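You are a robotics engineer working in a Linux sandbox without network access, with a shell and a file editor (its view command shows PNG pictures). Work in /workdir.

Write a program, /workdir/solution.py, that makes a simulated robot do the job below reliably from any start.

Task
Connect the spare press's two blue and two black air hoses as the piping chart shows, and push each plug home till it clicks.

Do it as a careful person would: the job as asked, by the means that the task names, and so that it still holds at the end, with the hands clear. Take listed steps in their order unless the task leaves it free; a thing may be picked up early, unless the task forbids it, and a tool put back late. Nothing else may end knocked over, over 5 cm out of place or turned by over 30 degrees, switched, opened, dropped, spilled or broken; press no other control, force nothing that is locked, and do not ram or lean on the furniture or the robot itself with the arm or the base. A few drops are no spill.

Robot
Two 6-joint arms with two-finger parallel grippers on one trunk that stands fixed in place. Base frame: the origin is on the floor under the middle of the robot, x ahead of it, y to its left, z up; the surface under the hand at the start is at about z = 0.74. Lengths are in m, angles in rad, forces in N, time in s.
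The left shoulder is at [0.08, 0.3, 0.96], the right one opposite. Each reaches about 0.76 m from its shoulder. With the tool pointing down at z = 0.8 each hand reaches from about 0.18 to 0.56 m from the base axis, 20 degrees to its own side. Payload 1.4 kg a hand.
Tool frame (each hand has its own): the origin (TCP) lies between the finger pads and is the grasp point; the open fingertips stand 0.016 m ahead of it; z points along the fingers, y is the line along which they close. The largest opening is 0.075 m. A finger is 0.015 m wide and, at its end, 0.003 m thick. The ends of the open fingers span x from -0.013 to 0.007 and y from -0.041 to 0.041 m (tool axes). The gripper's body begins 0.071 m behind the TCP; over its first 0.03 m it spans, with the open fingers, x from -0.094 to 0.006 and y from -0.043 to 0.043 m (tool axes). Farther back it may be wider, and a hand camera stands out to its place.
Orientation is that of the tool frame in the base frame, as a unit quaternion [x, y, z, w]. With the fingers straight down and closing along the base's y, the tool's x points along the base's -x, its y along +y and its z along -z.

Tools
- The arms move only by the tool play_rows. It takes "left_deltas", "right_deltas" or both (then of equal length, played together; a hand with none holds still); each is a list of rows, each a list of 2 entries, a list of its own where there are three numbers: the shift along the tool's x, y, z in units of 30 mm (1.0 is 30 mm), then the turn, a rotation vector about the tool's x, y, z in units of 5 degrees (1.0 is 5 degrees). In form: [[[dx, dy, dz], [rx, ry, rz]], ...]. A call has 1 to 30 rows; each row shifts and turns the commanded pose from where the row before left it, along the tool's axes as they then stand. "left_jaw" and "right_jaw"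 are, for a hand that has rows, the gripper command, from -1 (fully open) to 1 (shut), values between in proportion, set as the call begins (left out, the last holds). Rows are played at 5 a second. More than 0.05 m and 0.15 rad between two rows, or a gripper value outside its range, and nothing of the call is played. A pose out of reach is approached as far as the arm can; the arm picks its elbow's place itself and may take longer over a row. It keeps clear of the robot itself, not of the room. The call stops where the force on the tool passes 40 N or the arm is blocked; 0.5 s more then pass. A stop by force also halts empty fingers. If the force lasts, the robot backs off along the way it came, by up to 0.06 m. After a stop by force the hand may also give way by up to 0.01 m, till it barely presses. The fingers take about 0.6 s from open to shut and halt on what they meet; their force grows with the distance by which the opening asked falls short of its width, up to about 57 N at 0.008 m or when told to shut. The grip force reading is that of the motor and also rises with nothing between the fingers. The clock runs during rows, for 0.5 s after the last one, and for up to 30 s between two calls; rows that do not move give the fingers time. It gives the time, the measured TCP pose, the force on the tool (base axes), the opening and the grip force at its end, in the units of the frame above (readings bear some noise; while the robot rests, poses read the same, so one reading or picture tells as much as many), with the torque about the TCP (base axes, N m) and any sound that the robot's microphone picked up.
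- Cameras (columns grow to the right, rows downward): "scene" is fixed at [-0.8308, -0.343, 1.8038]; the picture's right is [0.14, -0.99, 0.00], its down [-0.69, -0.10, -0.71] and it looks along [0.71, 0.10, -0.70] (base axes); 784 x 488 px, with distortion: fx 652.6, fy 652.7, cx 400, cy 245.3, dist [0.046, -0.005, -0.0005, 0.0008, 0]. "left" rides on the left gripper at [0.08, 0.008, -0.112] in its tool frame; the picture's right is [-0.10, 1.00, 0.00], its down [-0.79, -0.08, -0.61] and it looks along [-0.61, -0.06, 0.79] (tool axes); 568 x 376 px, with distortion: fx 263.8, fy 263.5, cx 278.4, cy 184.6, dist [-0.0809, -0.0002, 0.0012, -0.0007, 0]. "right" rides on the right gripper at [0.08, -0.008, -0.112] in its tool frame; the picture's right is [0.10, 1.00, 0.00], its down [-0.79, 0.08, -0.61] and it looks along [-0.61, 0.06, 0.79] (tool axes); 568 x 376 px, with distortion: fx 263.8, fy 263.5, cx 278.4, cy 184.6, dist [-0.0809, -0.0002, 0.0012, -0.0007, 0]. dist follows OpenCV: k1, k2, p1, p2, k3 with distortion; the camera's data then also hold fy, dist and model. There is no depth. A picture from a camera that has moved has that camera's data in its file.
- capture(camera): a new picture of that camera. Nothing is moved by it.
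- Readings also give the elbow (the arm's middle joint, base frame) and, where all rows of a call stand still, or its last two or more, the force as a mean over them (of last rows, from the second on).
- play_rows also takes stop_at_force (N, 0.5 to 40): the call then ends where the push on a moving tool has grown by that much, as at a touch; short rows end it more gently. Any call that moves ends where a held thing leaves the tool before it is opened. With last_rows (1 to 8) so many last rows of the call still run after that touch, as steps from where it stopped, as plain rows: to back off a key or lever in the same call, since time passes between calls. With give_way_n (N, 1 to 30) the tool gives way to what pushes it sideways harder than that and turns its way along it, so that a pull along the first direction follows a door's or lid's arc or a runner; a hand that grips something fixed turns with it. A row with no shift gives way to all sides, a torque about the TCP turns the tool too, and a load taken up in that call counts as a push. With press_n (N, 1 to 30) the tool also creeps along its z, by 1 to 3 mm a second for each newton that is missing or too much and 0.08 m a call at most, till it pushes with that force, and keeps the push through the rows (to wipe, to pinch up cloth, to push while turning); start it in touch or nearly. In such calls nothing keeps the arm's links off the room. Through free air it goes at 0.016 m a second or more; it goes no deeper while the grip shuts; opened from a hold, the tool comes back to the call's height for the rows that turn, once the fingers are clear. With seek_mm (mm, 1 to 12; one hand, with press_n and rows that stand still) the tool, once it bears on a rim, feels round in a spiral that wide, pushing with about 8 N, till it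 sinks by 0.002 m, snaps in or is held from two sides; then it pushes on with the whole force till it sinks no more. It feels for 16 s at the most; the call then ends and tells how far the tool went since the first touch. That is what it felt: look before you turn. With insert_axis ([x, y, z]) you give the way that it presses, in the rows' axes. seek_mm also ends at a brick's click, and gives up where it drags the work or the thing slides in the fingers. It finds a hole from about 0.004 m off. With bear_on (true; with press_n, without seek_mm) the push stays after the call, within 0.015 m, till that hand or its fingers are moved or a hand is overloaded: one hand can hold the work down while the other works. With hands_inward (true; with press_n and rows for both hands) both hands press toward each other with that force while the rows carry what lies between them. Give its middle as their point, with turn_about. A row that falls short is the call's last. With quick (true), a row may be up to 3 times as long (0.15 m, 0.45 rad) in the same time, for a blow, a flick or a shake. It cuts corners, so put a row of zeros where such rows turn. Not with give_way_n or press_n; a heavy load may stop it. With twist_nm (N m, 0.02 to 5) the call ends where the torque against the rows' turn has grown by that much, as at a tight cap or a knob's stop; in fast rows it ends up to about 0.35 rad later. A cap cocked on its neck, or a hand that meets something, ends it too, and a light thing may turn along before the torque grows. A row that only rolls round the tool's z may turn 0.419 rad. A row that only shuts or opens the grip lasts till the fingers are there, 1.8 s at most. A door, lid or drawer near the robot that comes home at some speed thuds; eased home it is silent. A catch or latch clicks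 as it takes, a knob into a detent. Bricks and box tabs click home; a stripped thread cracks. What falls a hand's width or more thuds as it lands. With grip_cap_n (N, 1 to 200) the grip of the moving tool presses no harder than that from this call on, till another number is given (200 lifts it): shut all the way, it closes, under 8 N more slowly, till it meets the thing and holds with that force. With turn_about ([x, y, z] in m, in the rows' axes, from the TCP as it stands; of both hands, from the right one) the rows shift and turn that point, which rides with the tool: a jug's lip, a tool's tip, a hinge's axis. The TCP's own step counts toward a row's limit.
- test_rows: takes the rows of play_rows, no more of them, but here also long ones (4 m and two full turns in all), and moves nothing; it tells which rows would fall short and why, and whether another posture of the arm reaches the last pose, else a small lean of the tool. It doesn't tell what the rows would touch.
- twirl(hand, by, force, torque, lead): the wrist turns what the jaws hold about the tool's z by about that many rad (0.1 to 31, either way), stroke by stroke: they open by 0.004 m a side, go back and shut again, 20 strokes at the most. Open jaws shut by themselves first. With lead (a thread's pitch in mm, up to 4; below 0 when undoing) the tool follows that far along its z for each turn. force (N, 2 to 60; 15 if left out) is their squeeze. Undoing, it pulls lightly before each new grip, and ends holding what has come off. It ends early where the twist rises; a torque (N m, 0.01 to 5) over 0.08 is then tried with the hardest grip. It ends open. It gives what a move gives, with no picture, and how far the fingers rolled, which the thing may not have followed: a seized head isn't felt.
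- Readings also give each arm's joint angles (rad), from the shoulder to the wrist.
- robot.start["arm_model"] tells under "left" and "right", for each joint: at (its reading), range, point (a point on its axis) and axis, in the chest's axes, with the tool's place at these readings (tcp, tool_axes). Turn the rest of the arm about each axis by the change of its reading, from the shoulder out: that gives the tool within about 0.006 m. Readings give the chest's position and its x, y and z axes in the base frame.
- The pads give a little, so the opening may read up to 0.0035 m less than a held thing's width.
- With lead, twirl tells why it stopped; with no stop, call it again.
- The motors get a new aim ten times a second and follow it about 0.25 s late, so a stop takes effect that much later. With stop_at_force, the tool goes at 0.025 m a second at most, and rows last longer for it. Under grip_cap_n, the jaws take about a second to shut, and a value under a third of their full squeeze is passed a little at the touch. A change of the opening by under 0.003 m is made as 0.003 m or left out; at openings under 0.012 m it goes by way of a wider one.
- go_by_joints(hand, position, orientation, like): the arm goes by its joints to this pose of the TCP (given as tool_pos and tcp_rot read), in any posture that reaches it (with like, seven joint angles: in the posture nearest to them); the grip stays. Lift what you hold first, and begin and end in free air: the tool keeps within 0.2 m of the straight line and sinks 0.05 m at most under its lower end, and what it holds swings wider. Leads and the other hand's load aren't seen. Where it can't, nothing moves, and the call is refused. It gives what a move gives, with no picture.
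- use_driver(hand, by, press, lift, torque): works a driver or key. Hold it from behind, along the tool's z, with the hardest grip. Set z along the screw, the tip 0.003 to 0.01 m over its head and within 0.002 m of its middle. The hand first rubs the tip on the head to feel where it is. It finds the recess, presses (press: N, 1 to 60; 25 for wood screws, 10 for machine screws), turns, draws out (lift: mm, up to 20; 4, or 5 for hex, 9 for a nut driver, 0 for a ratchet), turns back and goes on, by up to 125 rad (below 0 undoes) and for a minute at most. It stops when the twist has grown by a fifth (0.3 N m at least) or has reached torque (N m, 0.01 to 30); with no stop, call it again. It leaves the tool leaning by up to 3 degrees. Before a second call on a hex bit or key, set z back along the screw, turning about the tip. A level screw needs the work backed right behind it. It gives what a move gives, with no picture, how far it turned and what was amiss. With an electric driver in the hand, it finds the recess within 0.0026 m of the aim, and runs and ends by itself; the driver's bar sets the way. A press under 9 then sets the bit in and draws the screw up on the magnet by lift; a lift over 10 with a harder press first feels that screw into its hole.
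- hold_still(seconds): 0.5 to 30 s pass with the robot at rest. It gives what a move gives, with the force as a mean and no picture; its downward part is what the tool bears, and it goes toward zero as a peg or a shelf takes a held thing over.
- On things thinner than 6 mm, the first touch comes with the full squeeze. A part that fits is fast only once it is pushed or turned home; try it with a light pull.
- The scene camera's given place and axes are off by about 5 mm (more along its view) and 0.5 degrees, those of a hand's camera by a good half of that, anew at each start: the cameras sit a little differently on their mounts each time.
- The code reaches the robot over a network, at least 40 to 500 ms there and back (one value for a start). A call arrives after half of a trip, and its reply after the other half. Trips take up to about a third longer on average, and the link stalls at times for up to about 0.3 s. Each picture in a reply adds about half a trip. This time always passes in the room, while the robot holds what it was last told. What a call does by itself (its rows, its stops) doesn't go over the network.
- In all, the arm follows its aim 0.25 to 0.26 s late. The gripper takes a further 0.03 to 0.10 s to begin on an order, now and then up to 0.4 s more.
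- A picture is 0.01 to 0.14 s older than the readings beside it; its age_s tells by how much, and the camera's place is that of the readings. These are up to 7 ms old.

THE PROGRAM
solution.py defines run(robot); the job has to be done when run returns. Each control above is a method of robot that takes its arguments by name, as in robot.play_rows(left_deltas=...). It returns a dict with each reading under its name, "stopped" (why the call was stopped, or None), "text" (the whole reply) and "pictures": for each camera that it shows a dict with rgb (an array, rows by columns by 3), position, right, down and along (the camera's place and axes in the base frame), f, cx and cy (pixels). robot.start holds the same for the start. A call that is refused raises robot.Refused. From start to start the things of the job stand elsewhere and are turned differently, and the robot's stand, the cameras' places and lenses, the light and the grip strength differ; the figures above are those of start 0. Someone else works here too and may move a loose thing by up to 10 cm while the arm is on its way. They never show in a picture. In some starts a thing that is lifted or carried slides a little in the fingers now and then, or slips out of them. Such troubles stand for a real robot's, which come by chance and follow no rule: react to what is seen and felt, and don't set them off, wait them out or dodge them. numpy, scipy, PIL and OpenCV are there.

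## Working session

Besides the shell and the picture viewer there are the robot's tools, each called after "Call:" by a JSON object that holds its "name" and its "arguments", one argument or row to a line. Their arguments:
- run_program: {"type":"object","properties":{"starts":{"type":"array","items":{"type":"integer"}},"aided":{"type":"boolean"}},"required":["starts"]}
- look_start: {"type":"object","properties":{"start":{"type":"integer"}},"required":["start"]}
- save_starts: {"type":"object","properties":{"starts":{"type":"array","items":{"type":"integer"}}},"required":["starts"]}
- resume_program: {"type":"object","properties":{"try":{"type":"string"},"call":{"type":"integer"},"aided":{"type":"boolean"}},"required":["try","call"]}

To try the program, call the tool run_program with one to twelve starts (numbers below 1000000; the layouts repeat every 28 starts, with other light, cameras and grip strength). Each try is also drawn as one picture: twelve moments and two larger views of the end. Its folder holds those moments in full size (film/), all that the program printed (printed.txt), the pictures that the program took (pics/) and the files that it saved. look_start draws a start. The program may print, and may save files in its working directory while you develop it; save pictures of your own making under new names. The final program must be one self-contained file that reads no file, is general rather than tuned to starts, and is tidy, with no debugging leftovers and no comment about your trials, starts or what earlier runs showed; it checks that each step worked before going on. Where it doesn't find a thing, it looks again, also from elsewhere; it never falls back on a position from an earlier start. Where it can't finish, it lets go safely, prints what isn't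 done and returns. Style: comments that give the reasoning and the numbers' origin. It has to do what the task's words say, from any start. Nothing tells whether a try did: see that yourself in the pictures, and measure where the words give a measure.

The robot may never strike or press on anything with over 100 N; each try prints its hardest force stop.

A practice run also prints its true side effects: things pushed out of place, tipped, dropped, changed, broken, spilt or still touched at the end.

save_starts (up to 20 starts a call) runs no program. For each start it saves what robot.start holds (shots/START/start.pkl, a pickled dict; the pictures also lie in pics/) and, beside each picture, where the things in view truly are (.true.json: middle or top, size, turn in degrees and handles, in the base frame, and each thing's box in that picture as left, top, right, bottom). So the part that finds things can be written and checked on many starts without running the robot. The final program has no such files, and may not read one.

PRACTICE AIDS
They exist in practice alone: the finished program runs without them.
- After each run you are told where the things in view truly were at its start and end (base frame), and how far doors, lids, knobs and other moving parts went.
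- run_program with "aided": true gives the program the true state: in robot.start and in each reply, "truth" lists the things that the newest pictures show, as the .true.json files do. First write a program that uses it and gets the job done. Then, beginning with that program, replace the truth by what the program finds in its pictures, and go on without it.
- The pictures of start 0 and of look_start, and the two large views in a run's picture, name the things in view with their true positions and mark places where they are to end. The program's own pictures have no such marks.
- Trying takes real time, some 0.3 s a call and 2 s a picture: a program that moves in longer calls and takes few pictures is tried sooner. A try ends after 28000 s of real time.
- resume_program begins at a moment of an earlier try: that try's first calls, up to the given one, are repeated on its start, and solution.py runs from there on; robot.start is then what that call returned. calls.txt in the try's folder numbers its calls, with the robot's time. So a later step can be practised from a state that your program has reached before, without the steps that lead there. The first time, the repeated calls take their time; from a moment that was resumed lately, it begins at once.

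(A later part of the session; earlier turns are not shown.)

```bash
cd /workdir; cat src/00* src/10_kin.py src/20_cam.py src/30_press.py
```

```text
import cv2
import numpy as np
from scipy import ndimage
from scipy.sparse import csr_matrix
from scipy.sparse.csgraph import dijkstra
from scipy.spatial.transform import Rotation

DEG = np.pi / 180
MM = 1e-3
TABLE = 0.74
UP = np.array([0.0, 0.0, 1.0])


# ---------------------------------------------------------------- frames

def unit(v):
    v = np.asarray(v, float)
    return v / np.maximum(np.linalg.norm(v, axis=-1, keepdims=True), 1e-12)


def wrap(angle):
    return (angle + np.pi) % (2 * np.pi) - np.pi


def spin(axis, angle):
    """Rotation about x (0), y (1) or z (2); the angle may be an array."""
    c, s = np.cos(angle), np.sin(angle)
    i, j = (axis + 1) % 3, (axis + 2) % 3
    R = np.zeros(np.shape(angle) + (3, 3))
    R[..., axis, axis] = 1
    R[..., i, i], R[..., i, j], R[..., j, i], R[..., j, j] = c, -s, s, c
    return R


def frame(R, p):
    p = np.asarray(p, float)
    T = np.zeros(np.broadcast_shapes(np.shape(R)[:-2], p.shape[:-1]) + (4, 4))
    T[..., :3, :3], T[..., :3, 3], T[..., 3, 3] = R, p, 1
    return T


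def inverse(T):
    return frame(T[:3, :3].T, -T[:3, :3].T @ T[:3, 3])


def apply(T, X):
    return np.asarray(X, float) @ T[:3, :3].T + T[:3, 3]


def twist(x):
    """The frame for six numbers: a rotation vector and a shift."""
    R = Rotation.from_rotvec(np.array(x[..., :3]).reshape(-1, 3)).as_matrix()
    return frame(R.reshape(x.shape[:-1] + (3, 3)), x[..., 3:])


def untwist(T):
    return np.r_[Rotation.from_matrix(T[:3, :3]).as_rotvec(), T[:3, 3]]


def shifted(T, d):
    return frame(T[..., :3, :3], T[..., :3, 3] + d)


def between(A, B, share):
    return A @ twist(share * untwist(inverse(A) @ B))


def heading_of(v):
    return np.arctan2(v[..., 1], v[..., 0])


def level(heading):
    return np.stack([np.cos(heading), np.sin(heading), np.zeros_like(heading)], -1)


FINGERS_DOWN = np.diag([-1.0, 1.0, -1.0])


def attitude(heading, pitch, roll=0.0):
    """Tool axes: the camera looks along the heading, and pitch leans the fingertips that way."""
    return spin(2, heading) @ spin(0, roll) @ spin(1, -np.asarray(pitch)) @ FINGERS_DOWN


# ---------------------------------------------------------------- the arms' geometry
# Link lengths and joint ranges are those of robot.start["arm_model"]. Its third joint never
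# moves, and the signs are changed so that both arms share one set of formulas.

SIDE = {'left': 1, 'right': -1}
SHOULDER, UPPER_ARM, FOREARM, WRIST_DROP = 0.02, 0.264, (0.245, 0.06), 0.074
WRIST_TO_TCP = np.array([0.044, 0.0, 0.1663])
JOINT_LOW = np.array([-2.58, -1.536, 0.55, -1.536, -1.536, -2.06])  # elbow: short of stretched
JOINT_HIGH = np.array([2.58, 2.06, 3.054, 1.536, 1.536, 2.06])


def arm_base(hand):
    return np.array([0.06, 0.3 * SIDE[hand], 0.96])


def chain(hand, q):
    """The tool's frame, and each joint's axis and a point on it."""
    R, p = spin(2, q[0]), arm_base(hand)
    axes, points = [R[:, 2]], [p]
    for angle, link in ((q[1], (SHOULDER, 0, 0)), (q[2] - np.pi / 2, (0, 0, UPPER_ARM)),
                        (q[3] - np.pi / 2, (FOREARM[0], 0, FOREARM[1]))):
        p = p + R @ link
        R = R @ spin(1, angle)
        axes.append(R[:, 1])
        points.append(p)
    p = p - R[:, 2] * WRIST_DROP
    for axis, angle in ((0, q[4]), (2, q[5])):
        R = R @ spin(axis, angle)
        axes.append(R[:, axis])
        points.append(p)
    R = R @ FINGERS_DOWN
    return frame(R, p + R @ WRIST_TO_TCP), np.array(axes), np.array(points)


def tool_frame(hand, q):
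    return chain(hand, q)[0]


def jacobian(hand, q, point=(0, 0, 0)):
    """How a point of the tool moves with each joint (3 x 6)."""
    T, axes, points = chain(hand, q)
    return np.cross(axes, apply(T, point) - points).T


def joints_for(hand, T):
    """Elbow-up joint angles for one tool frame or an array of them; NaN where out of reach."""
    R = T[..., :3, :3]
    wrist = T[..., :3, 3] - R @ WRIST_TO_TCP - arm_base(hand)
    swing = heading_of(wrist)
    M = spin(2, -swing) @ R @ FINGERS_DOWN
    lean = np.arctan2(M[..., 0, 2], M[..., 2, 2])
    out = np.hypot(wrist[..., 0], wrist[..., 1]) - SHOULDER + WRIST_DROP * np.sin(lean)
    up = wrist[..., 2] + WRIST_DROP * np.cos(lean)
    fore = np.hypot(*FOREARM)
    cosine = (out ** 2 + up ** 2 - UPPER_ARM ** 2 - fore ** 2) / (2 * UPPER_ARM * fore)
    bend = np.arccos(np.where(np.abs(cosine) <= 1, cosine, np.nan))
    shoulder = np.arctan2(out, up) - np.arctan2(fore * np.sin(bend), UPPER_ARM + fore * np.cos(bend))
    elbow = bend + np.arctan2(FOREARM[1], FOREARM[0])
    return np.stack([swing, shoulder, elbow, lean - shoulder - elbow + np.pi,
                     -np.arcsin(M[..., 1, 2].clip(-1, 1)), np.arctan2(M[..., 1, 0], M[..., 1, 1])], -1)


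def joint_room(q):
    """How far the tightest joint is from its end; negative where out of reach."""
    return np.nan_to_num(np.minimum(q - JOINT_LOW, JOINT_HIGH - q), nan=-1.0).min(-1)


def polar(hand, T):
    """A tool frame as bearing and distance from the shoulder, height, heading less bearing, pitch and roll."""
    x, y, _ = T[:3, 3] - arm_base(hand)
    heading, roll, lean = Rotation.from_matrix(T[:3, :3] @ FINGERS_DOWN).as_euler('ZXY')
    return np.array([np.arctan2(y, x), np.hypot(x, y), T[2, 3], wrap(heading - np.arctan2(y, x)), -lean, roll])


def from_polar(hand, x):
    bearing, distance, height, heading, pitch, roll = np.moveaxis(x, -1, 0)
    place = arm_base(hand) * [1, 1, 0] + distance[..., None] * level(bearing) + height[..., None] * UP
    return frame(attitude(bearing + heading, pitch, roll), place)


# ---------------------------------------------------------------- pictures

def rescale(a, low, high):
    return np.clip((a - low) / (high - low), 0, 1)


def blur(a, sigma):
    return cv2.GaussianBlur(a, (0, 0), sigma)


def sample(a, uv):
    """Values of a map at sub-pixel places."""
    return ndimage.map_coordinates(a, [uv[..., 1], uv[..., 0]], order=1, mode='nearest')


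def camera_frame(picture):
    axes = np.array([picture['right'], picture['down'], picture['along']]).T
    return frame(Rotation.from_matrix(axes).as_matrix(), picture['position'])


# A finger in tool axes (mm), measured in hand pictures: z, its thickness there, and the x of
# its slanting edge. The edge next to the camera is straight.
FINGER = np.array([[16, 2.5, -7], [14, 2.8, -10.7], [0, 5.1, -22.1], [-15, 8.2, -31.3], [-28, 13.9, -39.9],
                   [-43, 20, -55], [-53, 25, -70], [-62, 27, -84]]) * MM
FINGER_BACK, FINGERTIP, FINGER_RIM = 6.5 * MM, 16 * MM, 0.9 * MM


class Shot:
    """A picture from a hand, with the best known frame of its camera."""

    def __init__(self, picture, pose, opening):
        self.rgb = picture['rgb'].astype(np.float32)
        self.size = np.array(self.rgb.shape[1::-1])
        self.focal = np.array([picture['f'], picture.get('fy', picture['f'])])
        self.centre = np.array([picture['cx'], picture['cy']])
        self.dist = np.array(picture.get('dist', np.zeros(5)), float)
        self.pose, self.opening = pose, opening
        self.view = None  # the camera's frame relative to the press, where the picture shows that
        self.free = np.ones(self.rgb.shape[:2], bool)
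        self.maps = None  # what material each pixel shows

    def project(self, X, pose=None):
        """Pixels of the points X (..., n, 3); those behind the camera land far outside."""
        pose = self.pose if pose is None else pose
        c = (X - pose[..., None, :3, 3]) @ pose[..., :3, :3]
        depth = np.maximum(c[..., 2], 1e-3)
        x, y = c[..., 0] / depth, c[..., 1] / depth
        k1, k2, p1, p2, k3 = self.dist
        r2 = np.minimum(x * x + y * y, 3.0)  # the lens model folds over beyond this
        radial = 1 + r2 * (k1 + r2 * (k2 + r2 * k3))
        xy = np.stack([x * radial + 2 * p1 * x * y + p2 * (r2 + 2 * x * x),
                       y * radial + 2 * p2 * x * y + p1 * (r2 + 2 * y * y)], -1)
        return np.where(x[..., None] ** 2 + y[..., None] ** 2 < 9, xy * self.focal + self.centre, -1e3)

    def shows(self, uv):
        """Whether pixels lie inside the picture and clear of the hand itself."""
        i = np.rint(uv).astype(int)
        inside = ((i >= 2) & (i < self.size - 2)).all(-1)
        i = np.clip(i, 0, self.size - 1)
        return inside & self.free[i[..., 1], i[..., 0]]

    def mask_hand(self, mount):
        """Marks the pixels that the fingers and the gripper's body cover."""
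        half = self.opening / 2
        parts = [[(x, s * (half + t) * k + s * half * (1 - k), z) for z, t, far in FINGER[i:i + 2]
                  for x, k in ((FINGER_BACK, 0), (FINGER_BACK, 1), (far, 0))]
                 for s in (-1, 1) for i in range(len(FINGER) - 1)]
        wide = half + 29 * MM
        parts.append([(x, s * y, z) for s in (-1, 1) for x, y, z in
                      ((FINGER_BACK, wide, -0.06), (-0.05, wide, -0.07), (-0.012, 0.056, -0.074),
                       (-0.02, 0.058, -0.1), (-0.03, 0.04, -0.135))])
        covered = np.zeros(self.free.shape, np.uint8)
        for part in parts:
            hull = cv2.convexHull(np.rint(self.project(np.array(part), mount)).astype(np.int32))
            cv2.fillConvexPoly(covered, hull, 1)
        self.free = cv2.dilate(covered, cv2.getStructuringElement(cv2.MORPH_ELLIPSE, (7, 7))) == 0


class Edges:
    """Points on a thing's edges, each with the edge's direction, its outer side and its kind."""

    def __init__(self):
        self.rows, self.kinds = [], []

    def line(self, a, b, outward, kind, count):
        a, b = np.array(a, float), np.array(b, float)
        for t in (np.arange(count) + 1) / (count + 1):
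            self.rows.append([a + (b - a) * t, unit(b - a), outward])
            self.kinds.append(kind)

    def done(self):
        self.point, self.along, self.outward = np.array(self.rows, float).transpose(1, 0, 2)
        self.kind = np.array(self.kinds)
        return self


def find_edges(shot, pose, edges, use, maps, reach):
    """Looks across each edge, up to reach pixels, for the steepest fall of its kind's map."""
    X = edges.point[use]
    uv = shot.project(X, pose)
    normal = unit(shot.project(X + edges.along[use] * 1e-4, pose) - uv)[:, ::-1] * [1, -1]
    normal *= np.sign(((shot.project(X + edges.outward[use] * 1e-4, pose) - uv) * normal).sum(1))[:, None]
    steps = np.arange(-reach - 1, reach + 1.01, 0.5)
    profile = np.zeros((len(X), len(steps)))
    for kind in set(edges.kind[use]):
        rows = edges.kind[use] == kind
        profile[rows] = sample(maps[kind], uv[rows, None] + normal[rows, None] * steps[:, None])
    fall, steps = profile[:, :-2] - profile[:, 2:], steps[1:-1]
    i, j = np.arange(len(X)), (fall * np.exp(-0.5 * (steps / reach) ** 2))[:, 1:-1].argmax(1) + 1
    before, peak, after = fall[i, j - 1], fall[i, j], fall[i, j + 1]
    offset = steps[j] + np.clip(0.25 * (before - after) / np.minimum(before + after - 2 * peak, -1e-6), -0.5, 0.5)
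    return uv + normal * offset[:, None], normal, peak


def fit_edges(shot, pose, edges, usable, maps, reaches, expected, spread, pivot=np.eye(4)):
    """Moves the camera's frame till the edges lie on the picture's.

    expected and spread (6 x 6 covariance, of moves about the pivot frame) are what is known beforehand.
    Returns the frame, what the edges alone tell of it (inverse covariance), and which edges were
    looked for and were found.
    """
    def move(x):
        return pivot @ twist(x) @ inverse(pivot)

    nudges, prior = move(np.vstack([np.zeros(6), 1e-5 * np.eye(6)])), np.linalg.inv(spread)
    for reach in reaches:
        use = usable(pose)
        found, normal, strength = find_edges(shot, pose, edges, use, maps, reach)
        for _ in range(3):
            miss = ((shot.project(edges.point[use], pose @ nudges) - found) * normal).sum(-1)
            J, miss = (miss[1:] - miss[0]).T / 1e-5, miss[0]
            # Neighbouring points err together, so each counts as good to 0.7 pixels only.
            weight = rescale(strength, 0.02, 0.06) / (1 + (3 * miss / reach) ** 2) / 0.7 ** 2
            info = J.T @ (J * weight[:, None])
            pull = J.T @ (weight * miss) + prior @ untwist(inverse(expected @ pivot) @ pose @ pivot)
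            pose = pose @ move(-np.linalg.solve(info + prior, pull))
    hit = use.copy()
    hit[use] = (np.abs(miss) < 0.8) & (strength > 0.03)
    return pose, info, use, hit


def spread_of(angle, length):
    return np.diag(np.repeat([angle, length], 3) ** 2)


def finger_edges(opening):
    edges = Edges()
    for s in (-1, 1):
        inner = s * opening / 2
        for (z0, t0, far0), (z1, t1, far1) in zip(FINGER[1:5], FINGER[2:6]):
            edges.line((FINGER_BACK, inner + s * t0, z0), (FINGER_BACK, inner + s * t1, z1), (0, s, 0), 'hand', 6)
            if z1 > -0.03:
                edges.line((far0, inner + s * FINGER_RIM, z0), (far1, inner + s * FINGER_RIM, z1), (0, -s, 0), 'hand', 6)
        edges.line((5.4 * MM, inner, FINGERTIP), (5.4 * MM, inner + s * FINGER[0, 1], FINGERTIP), (0, 0, 1), 'hand', 3)
    return edges.done()


def fit_mount(shot, given):
    """Where the camera truly sits on the hand, from the outline of the open fingers.

    Returns that frame and the share of the outline that was found.
    """
    bright = blur(shot.rgb[..., 1], 0.7)
    maps = {'hand': -bright / np.percentile(bright, 75)}
    edges = finger_edges(shot.opening)
    everything = np.ones(len(edges.point), bool)
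    fits = [fit_edges(shot, shifted(given, d), edges, lambda pose: everything, maps, (10, 7, 4, 2, 1.5), given,
                      spread_of(0.3 * DEG, 3 * MM)) for d in np.vstack([np.zeros(3), 4 * MM * np.eye(3), -4 * MM * np.eye(3)])]
    mount, _, _, hit = max(fits, key=lambda fit: fit[3].sum())
    return mount, hit.mean()


# ---------------------------------------------------------------- the press
# Its frame: u runs from LEFT to RIGHT, v backwards, z up from the table. The sizes were measured
# in hand pictures, with the plate's 0.42 m as the scale.

PORT_U = {'LEFT A': -0.18, 'LEFT B': -0.14, '1': -0.051, '2': -0.017, '3': 0.017, '4': 0.051,
          'RIGHT B': 0.14, 'RIGHT A': 0.18}
MOUTH_V, PORT_Z, BORE, RING = -0.0597, 0.0451, 2.26 * MM, 6.95 * MM
PLATE_U, PLATE_V, PLATE_TOP, BLOCK_TOP, BEVEL = 0.2108, 0.0653, 0.01, 0.0653, (-0.0467, 0.063)
PORT_LABEL, NAME_LABEL = (0.0113, -0.043, -0.023), (0.1273, 0.1925, 0.0002, 0.0208)
PRESS_BOXES = np.array([[(-PLATE_U, -PLATE_V, 0), (PLATE_U, PLATE_V, PLATE_TOP)],
                        [(-0.0705, -0.047, 0), (0.0705, -0.007, BLOCK_TOP)],  # valve
                        [(-0.022, -0.022, 0), (0.022, -0.009, 0.094)],  # its knob
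                        [(-0.104, 0.005, 0), (0.104, 0.05, 0.06)],  # rams and work
                        [(-0.195, -0.047, 0), (-0.123, 0.048, BLOCK_TOP)],  # cylinders
                        [(0.123, -0.047, 0), (0.195, 0.048, BLOCK_TOP)],
                        [(-0.125, -0.008, 0), (-0.104, 0.05, 0.086)],  # uprights
                        [(0.104, -0.008, 0), (0.125, 0.05, 0.086)]])


def mouth(port):
    return np.array([PORT_U[port], MOUTH_V, PORT_Z])


def press_edges():
    edges = Edges()

    def label(u0, u1, v0, v1, kind, count, front):
        edges.line((u0, *front), (u1, *front), (0, -1, 0), kind, count)
        edges.line((u0, v1, BLOCK_TOP), (u1, v1, BLOCK_TOP), (0, 1, 0), kind, count)
        for u, out in ((u0, -1), (u1, 1)):
            edges.line((u, v0, BLOCK_TOP), (u, v1, BLOCK_TOP), (out, 0, 0), kind, 3)

    for port, u in PORT_U.items():
        # The block's bright bevel outshines the label's front edge right behind it.
        label(u - PORT_LABEL[0], u + PORT_LABEL[0], *PORT_LABEL[1:], 'white', 3, BEVEL)
        for kind, radius, angles in (('bore', BORE, range(0, 360, 45)), ('brass', RING, range(180, 361, 36))):
            for angle in angles:
                out = spin(1, -angle * DEG)[:, 0]
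                point, along = mouth(port) + radius * out, np.cross(out, (0, 1, 0)) * MM
                edges.line(point - along, point + along, out, kind, 1)
    for s in (-1, 1):
        label(*sorted((s * NAME_LABEL[0], s * NAME_LABEL[1])), *NAME_LABEL[2:], 'blue', 7, (NAME_LABEL[2], BLOCK_TOP))
        edges.line((s * PLATE_U, -PLATE_V, PLATE_TOP), (s * PLATE_U, PLATE_V, PLATE_TOP), (s, 0, 0), 'plate', 12)
    edges.line((-PLATE_U, -PLATE_V, PLATE_TOP), (PLATE_U, -PLATE_V, PLATE_TOP), (0, -1, 0), 'plate', 48)
    return edges.done()


PRESS_EDGES = press_edges()


def press_maps(shot, sigma):
    """For each kind of edge a map that is higher on its inner side, whatever the exposure."""
    r, g, b = np.log(blur(shot.rgb, sigma) + 12).transpose(2, 0, 1)
    light = (r + g + b) / 3
    return {'white': light, 'bore': -0.7 * light, 'blue': 0.6 * (b - r), 'brass': r - b,
            'plate': r - g + 0.3 * light}


def hidden_by(boxes, X, eye, margin):
    way = eye - X + 1e-9
    ends = (boxes[:, :, None] + np.array([-1, 1])[:, None, None] * margin - X) / way
    enter, leave = ends.min(1).max(-1), ends.max(1).min(-1)
    return ((leave > np.maximum(enter, 0)) & (enter < 1)).any(0)


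def press_score(shot, maps, poses, across):
    """For each camera frame, how well the press's parts stand out from what lies beside them."""
    pick = np.flatnonzero(PRESS_EDGES.kind != 'bore')[::2]
    point, out = PRESS_EDGES.point[pick], PRESS_EDGES.outward[pick] * across
    kinds = list(maps)
    layer = np.tile([kinds.index(kind) for kind in PRESS_EDGES.kind[pick]], 2)
    stack = np.pad(np.where(shot.free, np.array(list(maps.values())), np.nan), ((0, 0), (1, 1), (1, 1)),
                   constant_values=np.nan)
    X, scores = np.vstack([point - out, point + out]).astype(np.float32), []
    for part in np.array_split(poses.astype(np.float32), len(poses) // 500 + 1):
        i = np.clip(shot.project(X, part) + 1.5, 0, shot.size + 1).astype(int)
        inner, outer = np.split(stack[layer, i[..., 1], i[..., 0]], 2, axis=1)
        scores.append(np.nansum(np.clip((inner - outer) / 0.2, -1, 1) - 0.25, axis=1))
    return np.concatenate(scores)


def climb(shot, poses, keep):
    """Lets the best camera frames wander uphill side by side, and drops the poorer as they go."""
    rng = np.random.default_rng(0)
    for sigma, across, step, rounds in ((2.0, 6 * MM, 1.0, 5), (1.4, 4 * MM, 0.6, 5), (1.0, 2.5 * MM, 0.3, 5)):
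        maps = press_maps(shot, sigma)
        poses = poses[np.argsort(-press_score(shot, maps, poses, across))[:keep]]
        for _ in range(rounds):
            # Turning about the press's part nearest the camera leaves the picture about in place.
            pivot = frame(np.eye(3), np.c_[poses[:, 0, 3].clip(-0.15, 0.15), np.tile((-0.04, 0.05), (len(poses), 1))])
            nudge = rng.normal(size=(16, len(poses), 6)) * np.repeat([1.5 * DEG, 3.5 * MM], 3) * step
            nudge[0] = 0
            tried = pivot @ twist(nudge) @ np.linalg.inv(pivot) @ poses
            scores = press_score(shot, maps, tried.reshape(-1, 4, 4), across).reshape(16, -1)
            poses = tried[scores.argmax(0), np.arange(len(poses))]
        keep = max(keep // 3, 3)
    return poses[np.argsort(-scores.max(0))[:3]]


def fit_press(shot, starts, expected, spread, plugged=(), least=20):
    """The camera's frame relative to the press and what the picture tells of it, or None."""
    edges, maps = PRESS_EDGES, press_maps(shot, 0.7)
    on_port = np.isin(edges.kind, ('bore', 'brass'))
    covered = np.zeros(len(on_port), bool)
    for port in plugged:
        covered |= on_port & (np.abs(edges.point[:, 0] - PORT_U[port]) < 0.012)

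    def usable(pose):
        to_eye = pose[:3, 3] - edges.point
        slant, far = unit(to_eye), np.linalg.norm(to_eye, axis=1) > 0.3
        return (shot.shows(shot.project(edges.point, pose)) & ~hidden_by(PRESS_BOXES, edges.point, pose[:3, 3], -MM) & ~covered
                & np.where(on_port, -slant[:, 1] > 0.4, slant[:, 2] > 0.25) & ~(far & (edges.kind == 'bore')))

    fits = [fit_edges(shot, pose, edges, usable, maps, (4, 3, 2, 1.5), expected, spread) for pose in starts]
    pose, info, use, hit = max(fits, key=lambda fit: fit[3].sum() - 0.4 * fit[2].sum())
    marks = edges.kind != 'plate'
    if (hit & marks).sum() < least or (hit & marks).sum() < 0.55 * (use & marks).sum() or hit.sum() < 0.6 * use.sum():
        return None
    return pose, info


def search_press(shot):
    """Camera frames, relative to the press, to begin a fit from when it may stand anywhere in view."""
    x, y = np.meshgrid(np.arange(-0.1, 0.8, 0.012), np.arange(-0.8, 0.8, 0.012))
    places = np.c_[x.ravel(), y.ravel(), np.full(x.size, TABLE)]
    uv = shot.project(places)
    near = np.linalg.norm(places - shot.pose[:3, 3], axis=1) < 0.62
    places = places[near & ((uv > -40) & (uv < shot.size + 40)).all(1)]
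    # Its ports face the robot, give or take 40 degrees.
    yaws = heading_of(places) - np.pi / 2 + np.arange(-40, 41, 5)[:, None] * DEG
    poses = np.linalg.inv(frame(spin(2, yaws), places).reshape(-1, 4, 4)) @ shot.pose
    return climb(shot, poses, 120) if len(poses) else []cat: 'src/00*': No such file or directory
```

```bash
cd /workdir; cat src/35_plug.py src/40_arm.py
```

```text
# ---------------------------------------------------------------- plugs and hoses
# A plug's frame: x runs to its nose, z up, and the origin is the middle of its 40 mm.

TIP, COLLAR_END, PLUG_R, NOSE_R, HOSE_R = 0.02, -0.0077, 5.85 * MM, 2.2 * MM, 2.9 * MM  # from close pictures
CONE = (-0.022, 3.3 * MM), (-0.0165, PLUG_R)  # between the hose and the collar
LYING_Z = TABLE + 0.007
COLOURS = ('blue', 'black')


def materials(shot):
    """For each pixel, how much it looks like the table, blue, black or bare metal.

    Colours are taken relative to the grey gripper and in logarithms, which holds in shadows too. The
    table has green about 0.46 over red (less in its sheen), and a blue hose has blue 0.3 over green.
    """
    logs = np.log(blur(shot.rgb, 0.6) + 4)
    logs -= np.median(logs[cv2.erode((~shot.free).astype(np.uint8), np.ones((15, 15))) > 0], axis=0)
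    r, g, b = logs.transpose(2, 0, 1)
    plain = cv2.erode(((g - r > 0.2) & (g - b > 0.03) & shot.free).astype(np.float32), np.ones((3, 3)))

    def on_table(a, usual):
        return (blur(a * plain, 8) + 1e-3 * usual) / (blur(plain, 8) + 1e-3)

    grey, bluish = 1 - rescale((g - r) / on_table(g - r, 0.46), 0.4, 0.8), rescale(b - g, -0.04, 0.16)
    light = g - on_table(g, 0.85)
    table, blue = (1 - grey) * (1 - bluish), (1 - grey) * bluish
    black = (1 - rescale(light, -0.6, -0.2)) * np.maximum(grey, 0.5) * (1 - blue)
    # Another hose may lie beside a plug, but not far from open table.
    clear = np.maximum(table, 0.6 * np.maximum(blue, black) * rescale(blur(table, 8), 0.35, 0.55))
    return {'table': table, 'blue': blue, 'black': black, 'clear': clear,
            'metal': grey * rescale(light, -0.55, -0.1),
            'blue edge': 0.5 * np.exp(light) * (np.exp(b - g) - np.exp(r - g)), 'black edge': -0.6 * np.minimum(np.exp(light), 1.1), 'metal edge': r - g}


def patch(xs, ys):
    return np.array([(x, y, 0) for x in xs for y in ys]) * MM


# Where a plug's parts show in a cut through its axis (mm), and how much each counts.
PARTS = [('metal', patch((-2, 1.5, 5, 8), (-3.5, 0, 3.5)), 2.0),
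         ('metal', patch((13, 16), (0,)), 0.5),
         ('colour', patch((-16, -13, -10), (-3.5, 0, 3.5)), 2.0),
         ('colour', patch((-21, -25, -29, -33), (0,)), 1.0),
         ('clear', patch((26, 31), (-2, 2)), 0.5)]
PARTS += [('clear', np.vstack([patch((-14, -7, 0, 7), (10 * s,)), patch((-25, -31, 17, 21), (7.5 * s,))]), 1.2) for s in (-1, 1)]


def plug_score(shot, colour, frames):
    """How much a plug at each frame is like the picture, from 0 to 1; a missing part spoils it."""
    total, poses = 0, np.linalg.inv(frames) @ shot.pose
    # Seen at a slant, the skin of the thick parts shows beyond the cut.
    skin = unit(poses[:, None, :3, 3] * [0, 1, 1]) * 4 * MM
    for part, points, weight in PARTS:
        uv = shot.project(points + skin * (len(points) > 8), poses)
        values = np.where(shot.shows(uv), sample(shot.maps[colour if part == 'colour' else part], uv), 0.5)
        total = total + weight * np.log(0.05 + 0.95 * values.mean(1))
    return np.exp(total / sum(weight for _, _, weight in PARTS))


def spot_plugs(shot, places, ground, least=0.76):
    """The plugs that lie at any of the places (a grid), given what material shows at each."""
    metal = blur(ground['metal'], 1.2)
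    likely = (metal > 0.35) & (blur(ground['table'], 5) > 0.35) & (metal >= cv2.dilate(metal, np.ones((3, 3))) - 0.1)
    found = []
    for colour in COLOURS:
        here = places[likely & (cv2.dilate(blur(ground[colour], 1.2), np.ones((13, 13))) > 0.4)]
        if not len(here):
            continue
        headings = np.arange(0, 360, 15)[:, None] * DEG
        frames = frame(spin(2, headings), here - 3 * MM * level(headings)).reshape(-1, 4, 4)
        scores = plug_score(shot, colour, frames)
        while scores.max() > least - 0.1:
            best = frames[scores.argmax()]
            scores[(np.linalg.norm(frames[:, :3, 3] - best[:3, 3], axis=1) < 0.01) & (frames[:, :3, 0] @ best[:3, 0] > 0.3)] = 0
            for step in (2, 1, 1, 0.5):
                moves = np.array([(0, 0, 4 * DEG * a, x * MM, y * MM, 0) for a in (0, -1, 1) for x in (0, -1, 1) for y in (0, -1, 1)])
                tried = best @ twist(moves * step)
                fits = plug_score(shot, colour, tried)
                best = tried[fits.argmax()]
            found.append((colour, best, fits.max()))
    kept = []
    for colour, place, score in sorted(found, key=lambda plug: -plug[2]):
        spine = patch((-14, -6, 2, 10), (0,))
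        if score > least and all(np.linalg.norm(apply(place, spine)[:, None] - apply(other.pose, spine), axis=2).min() > 0.009
                                 for other in kept):
            kept.append(Plug(shot, colour, place, score))
    return kept


def plug_edges(eye, colour):
    """The outline of a plug as seen from the eye, and the line between its collar and its metal."""
    edges, top = Edges(), unit(eye * [0, 1, 1])
    side, x = np.cross(top, (1, 0, 0)), np.array([1.0, 0, 0])
    for s in (side, -side):
        for back, front, radius, kind, count in ((-0.028, -0.024, HOSE_R, colour, 2), (CONE[1][0], COLLAR_END, PLUG_R, colour, 5),
                                                 (-0.005, 0.01, PLUG_R, 'metal', 5), (TIP - 0.004, TIP, NOSE_R, 'metal', 3)):
            edges.line(back * x + radius * s, front * x + radius * s, s, f'{kind} edge', count)
        (back, thin), (front, thick) = CONE
        turn = np.clip((thick - thin) / (front - back) * (eye[0] - front) / (eye @ top), -0.8, 0.8)
        out = turn * top + np.sqrt(1 - turn ** 2) * s
        edges.line(back * x + thin * out, front * x + thick * out, s, f'{colour} edge', 4)
    for angle in np.linspace(-0.8, 0.8, 7):
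        out = np.cos(angle) * top + np.sin(angle) * side
        point, along = COLLAR_END * x + PLUG_R * out, np.cross(out, x) * MM
        edges.line(point - along, point + along, x, f'{colour} edge', 1)
    ahead = unit(np.cross(side, eye - TIP * x))
    ahead *= np.sign(ahead[0])
    for angle in (-0.5, -0.17, 0.17, 0.5):  # the tip is round
        out = np.cos(angle) * ahead + np.sin(angle) * side
        point, along = (TIP - NOSE_R) * x + NOSE_R * out, np.cross(out, eye) * MM
        edges.line(point - along, point + along, out, 'metal edge', 1)
    return edges.done()


def cone_shift(shot, colour, pose):
    """How much wider than expected the plug's cone shows (pixels), which tells that it lies farther back.

    Light and blur widen the hose behind it alike, so that is taken off.
    """
    edges = plug_edges(pose[:3, 3], colour)
    rear = edges.point[:, 0] < CONE[1][0]
    found, normal, _ = find_edges(shot, pose, edges, rear, shot.maps, 4)
    wider, hose = ((found - shot.project(edges.point[rear], pose)) * normal).sum(1), edges.point[rear, 0] < CONE[0][0]
    return wider[~hose].mean() - wider[hose].mean()


def fit_plug(shot, colour, camera, guess, spread, reaches=(4, 3, 2, 1.5)):
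    """The plug's frame from its outline, and the share of the outline that was found.

    spread is how far off the guess may be: in roll, tilt and heading, then along, across and in height.
    """
    pose = expected = inverse(guess) @ camera
    for reach in reaches:
        edges = plug_edges(pose[:3, 3], colour)
        pose, _, use, hit = fit_edges(shot, pose, edges, lambda pose: shot.shows(shot.project(edges.point, pose)),
                                      shot.maps, (reach,), expected, np.diag(np.square(spread)), inverse(expected))
    return camera @ inverse(pose), hit.sum() / max(use.sum(), 20)


class Plug:
    """A loose plug as last seen, with the best places for the fingers beside it."""

    def __init__(self, shot, colour, pose, score):
        self.colour, self.pose, self.score = colour, pose, score
        self.range = np.linalg.norm(pose[:3, 3] - shot.pose[:3, 3])
        offsets, self.faces, self.crowding = np.arange(8, 21), [], 0
        for s in (1, -1):
            uv = shot.project(apply(pose, patch(range(-18, 7, 3), s * offsets) - 3 * MM * UP))
            taken = np.where(shot.shows(uv), 1 - sample(shot.maps['table'], uv), 0.1).reshape(-1, len(offsets))
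            taken = np.sort(taken, axis=0)[-4:].mean(0)
            # A fingertip needs 3 mm and some play; what lies between it and the plug would be pinched along.
            costs = [taken[i:i + 6].mean() + 0.5 * taken[1:i + 1].max(initial=0) + 0.015 * (6 - i) for i in range(7)]
            self.faces.append(s * (offsets[np.argmin(costs)] + 1) * MM)
            self.crowding += min(costs)

    @property
    def place(self):
        return self.pose[:3, 3]


# ---------------------------------------------------------------- moving an arm
# Measured by pushing: each joint is a spring between its aim and its angle (N m / rad), and
# friction leaves it short of the aim by about DEAD_BAND (rad).

STIFFNESS = np.array([80, 80, 80, 10, 10, 10.0])
DEAD_BAND = np.array([5, 14, 12, 12, 12, 12]) * 1e-3
WIDEST, SHUT = 0.075, 0.0
STILL = [[0.0, 0.0, 0.0], [0.0, 0.0, 0.0]]


def droop(q):
    """What shoulder and elbow bend, unread, under the hand: 0.05 rad per metre of lever, fitted to pictures."""
    fore = np.hypot(*FOREARM) * np.sin(q[..., 1] + q[..., 2] - np.arctan2(FOREARM[1], FOREARM[0]))
    return 0.05 * (fore[..., None] * [0, 1, 1, 0, 0, 0] + UPPER_ARM * np.sin(q[..., 1:2]) * [0, 1, 0, 0, 0, 0])


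class Setback(Exception):
    """A step did not work out; the job goes on from a fresh look."""


class Arm:
    """One arm. Frames given to it are true ones: it allows for what its joint readings are off by."""

    def __init__(self, robot, hand):
        self.robot, self.hand = robot, hand
        self.error = np.zeros(9)  # what each joint is off by, and the tool's place in the first posture
        self.lag = np.array([-DEAD_BAND, DEAD_BAND])  # aim less angle, after turning either way
        self.aim = None  # the commanded frame, while it is known
        self.snaps, self.shot = 0, None
        self.held = None  # the frame of what the fingers hold, in tool axes
        self.read(robot.start)
        self.first = self.q
        self.given_mount = inverse(tool_frame(hand, self.q)) @ camera_frame(robot.start['pictures'][hand])
        self.mount = self.given_mount

    def read(self, reply):
        q, s = reply[f'{self.hand}_joint angles'], SIDE[self.hand]
        q = np.array([-s * q[0], q[1], q[3], q[4], s * (q[5] - np.pi / 2), s * q[6]])
        # The tool's place is given more finely than the angles.
        rest = reply[f'{self.hand}_tool_pos'] - tool_frame(self.hand, q)[:3, 3]
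        self.q = q + np.linalg.pinv(jacobian(self.hand, q), rcond=0.05) @ rest
        self.opening = reply[f'{self.hand}_width']
        self.force = np.array(reply[f'{self.hand}_force'])
        self.snaps += sum(word in line for line in reply['text'].split('\n') if line.startswith('heard')
                          for word in ('snap', 'click'))

    def shift(self, error):
        """However the joints are off, the readings are true to millimetres where the hand starts."""
        bent = self.first + droop(self.first) + error[:6]
        return (tool_frame(self.hand, self.first) - tool_frame(self.hand, bent))[:3, 3] + error[6:]

    def pose_with(self, error):
        return shifted(tool_frame(self.hand, self.q + droop(self.q) + error[:6]), self.shift(error))

    @property
    def pose(self):
        return self.pose_with(self.error)

    def angles(self, poses):
        """What the joints read at these true frames; NaN where out of reach."""
        q = joints_for(self.hand, shifted(np.asarray(poses), -self.shift(self.error)))
        return q - droop(q) - self.error[:6]

    def look(self):
        picture = self.robot.capture(camera=self.hand)['pictures'][self.hand]
        shot = Shot(picture, self.pose @ self.mount, self.opening)
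        shot.mask_hand(self.mount)
        shot.maps, self.shot = materials(shot), shot
        return shot

    def take_hold(self):
        """Makes the commanded frame known again, by commanding the present one."""
        self.aim = tool_frame(self.hand, self.q)
        try:
            self.read(self.robot.go_by_joints(hand=self.hand, position=self.aim[:3, 3].tolist(),
                                              orientation=Rotation.from_matrix(self.aim[:3, :3]).as_quat().tolist()))
        except self.robot.Refused:
            pass  # it is then off by the joints' lag, which settle() takes up

    def play(self, aims, step, opening=None, pause=0):
        """Commands the joint angles in turn, step metres a row. Returns why it was stopped, or None."""
        if self.aim is None:
            self.take_hold()
        rows, frames = [], [self.aim]
        for goal in (tool_frame(self.hand, q) for q in aims):
            whole = untwist(inverse(frames[-1]) @ goal)
            count = int(max(np.linalg.norm(whole[3:]) / step, np.linalg.norm(whole[:3]) / min(5 * step, 0.14))) + 1
            frames += list(frames[-1] @ twist(whole * np.arange(1, count + 1)[:, None] / count))
        for before, after in zip(frames, frames[1:]):
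            row = untwist(inverse(before) @ after)
            rows.append([(row[3:] / 0.03).tolist(), (row[:3] / (5 * DEG)).tolist()])
        rows += [STILL] * pause
        jaw = {} if opening is None else {f'{self.hand}_jaw': float(1 - 2 * opening / WIDEST)}
        self.aim = frames[-1]
        for i in range(0, len(rows), 30):
            reply = self.robot.play_rows(**{f'{self.hand}_deltas': rows[i:i + 30]}, **jaw)
            self.read(reply)
            if reply['stopped']:
                self.aim = tool_frame(self.hand, self.q)
                return reply['stopped']
            if 'short by' in reply['text']:
                self.aim = None
                return 'the arm fell short'
        return None

    def grip(self, opening):
        self.play([], 0, opening, pause=5)

    def joints(self, poses):
        q = self.angles(poses)
        if np.isnan(q).any():
            raise Setback('a pose is out of reach')
        return np.clip(q, JOINT_LOW - [0, 0, 0.1, 0, 0, 0] + 0.035, JOINT_HIGH - 0.035)

    def lead(self, turn):
        """What to add to the aims, so that joints turning so get there. Idle ones are held mid-band."""
        return self.lag.mean(0) + np.clip(turn / 0.0015, -1, 1) * (self.lag[1] - self.lag[0]) / 2

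    def follow(self, poses, step=0.02, opening=None, free=True):
        """Moves through the frames. With free, nothing is touched, and the lag is learnt from the result."""
        goals = self.joints(poses)
        turns = np.diff(np.vstack([self.q, goals]), axis=0)
        aims = goals + self.lead(turns)
        stopped = self.play(aims, step, opening)
        if stopped:
            raise Setback(stopped)
        for j in np.flatnonzero((np.abs(turns[-1]) > 0.0015) & free):
            way = int(turns[-1, j] > 0)
            seen = np.clip(aims[-1, j] - self.q[j], -3 * DEAD_BAND[j], 3 * DEAD_BAND[j])
            self.lag[way, j] += 0.7 * (seen - self.lag[way, j])
            band = np.clip(self.lag[1, j] - self.lag[0, j], DEAD_BAND[j], 3 * DEAD_BAND[j])
            self.lag[1 - way, j] = self.lag[way, j] + (-band if way else band)

    def settle(self, goal, within=MM, point=(0, 0, 0), tries=4):
        """Closes in on the frame till the given point of the tool is there."""
        for _ in range(tries):
            miss = untwist(inverse(self.pose) @ goal)[:3]
            if np.linalg.norm(apply(self.pose, point) - apply(goal, point)) < within and np.abs(miss).max() < 0.02:
                return
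            self.follow([goal], 0.012)

    def push(self, line, point, force):
        """Pushes with that force (a vector, N) at a point of the tool, keeping the attitude of the frame line.

        The aim is the frame on the line that the tool has got to, plus what the springs give under
        the force. Pressing by the robot's own control would fold the soft wrist instead.
        """
        way = unit(force * [1, 1, 0])
        goal = shifted(line, way * (way @ (apply(self.pose, point) - apply(line, point)) + 2 * MM))
        twisting = jacobian(self.hand, self.q, point).T @ force
        return self.play([self.joints(goal) + twisting / STIFFNESS], 0.012)

    def relax(self):
        """Takes the push off, without moving."""
        self.play([self.q + self.lag.mean(0)], 0.025)
```

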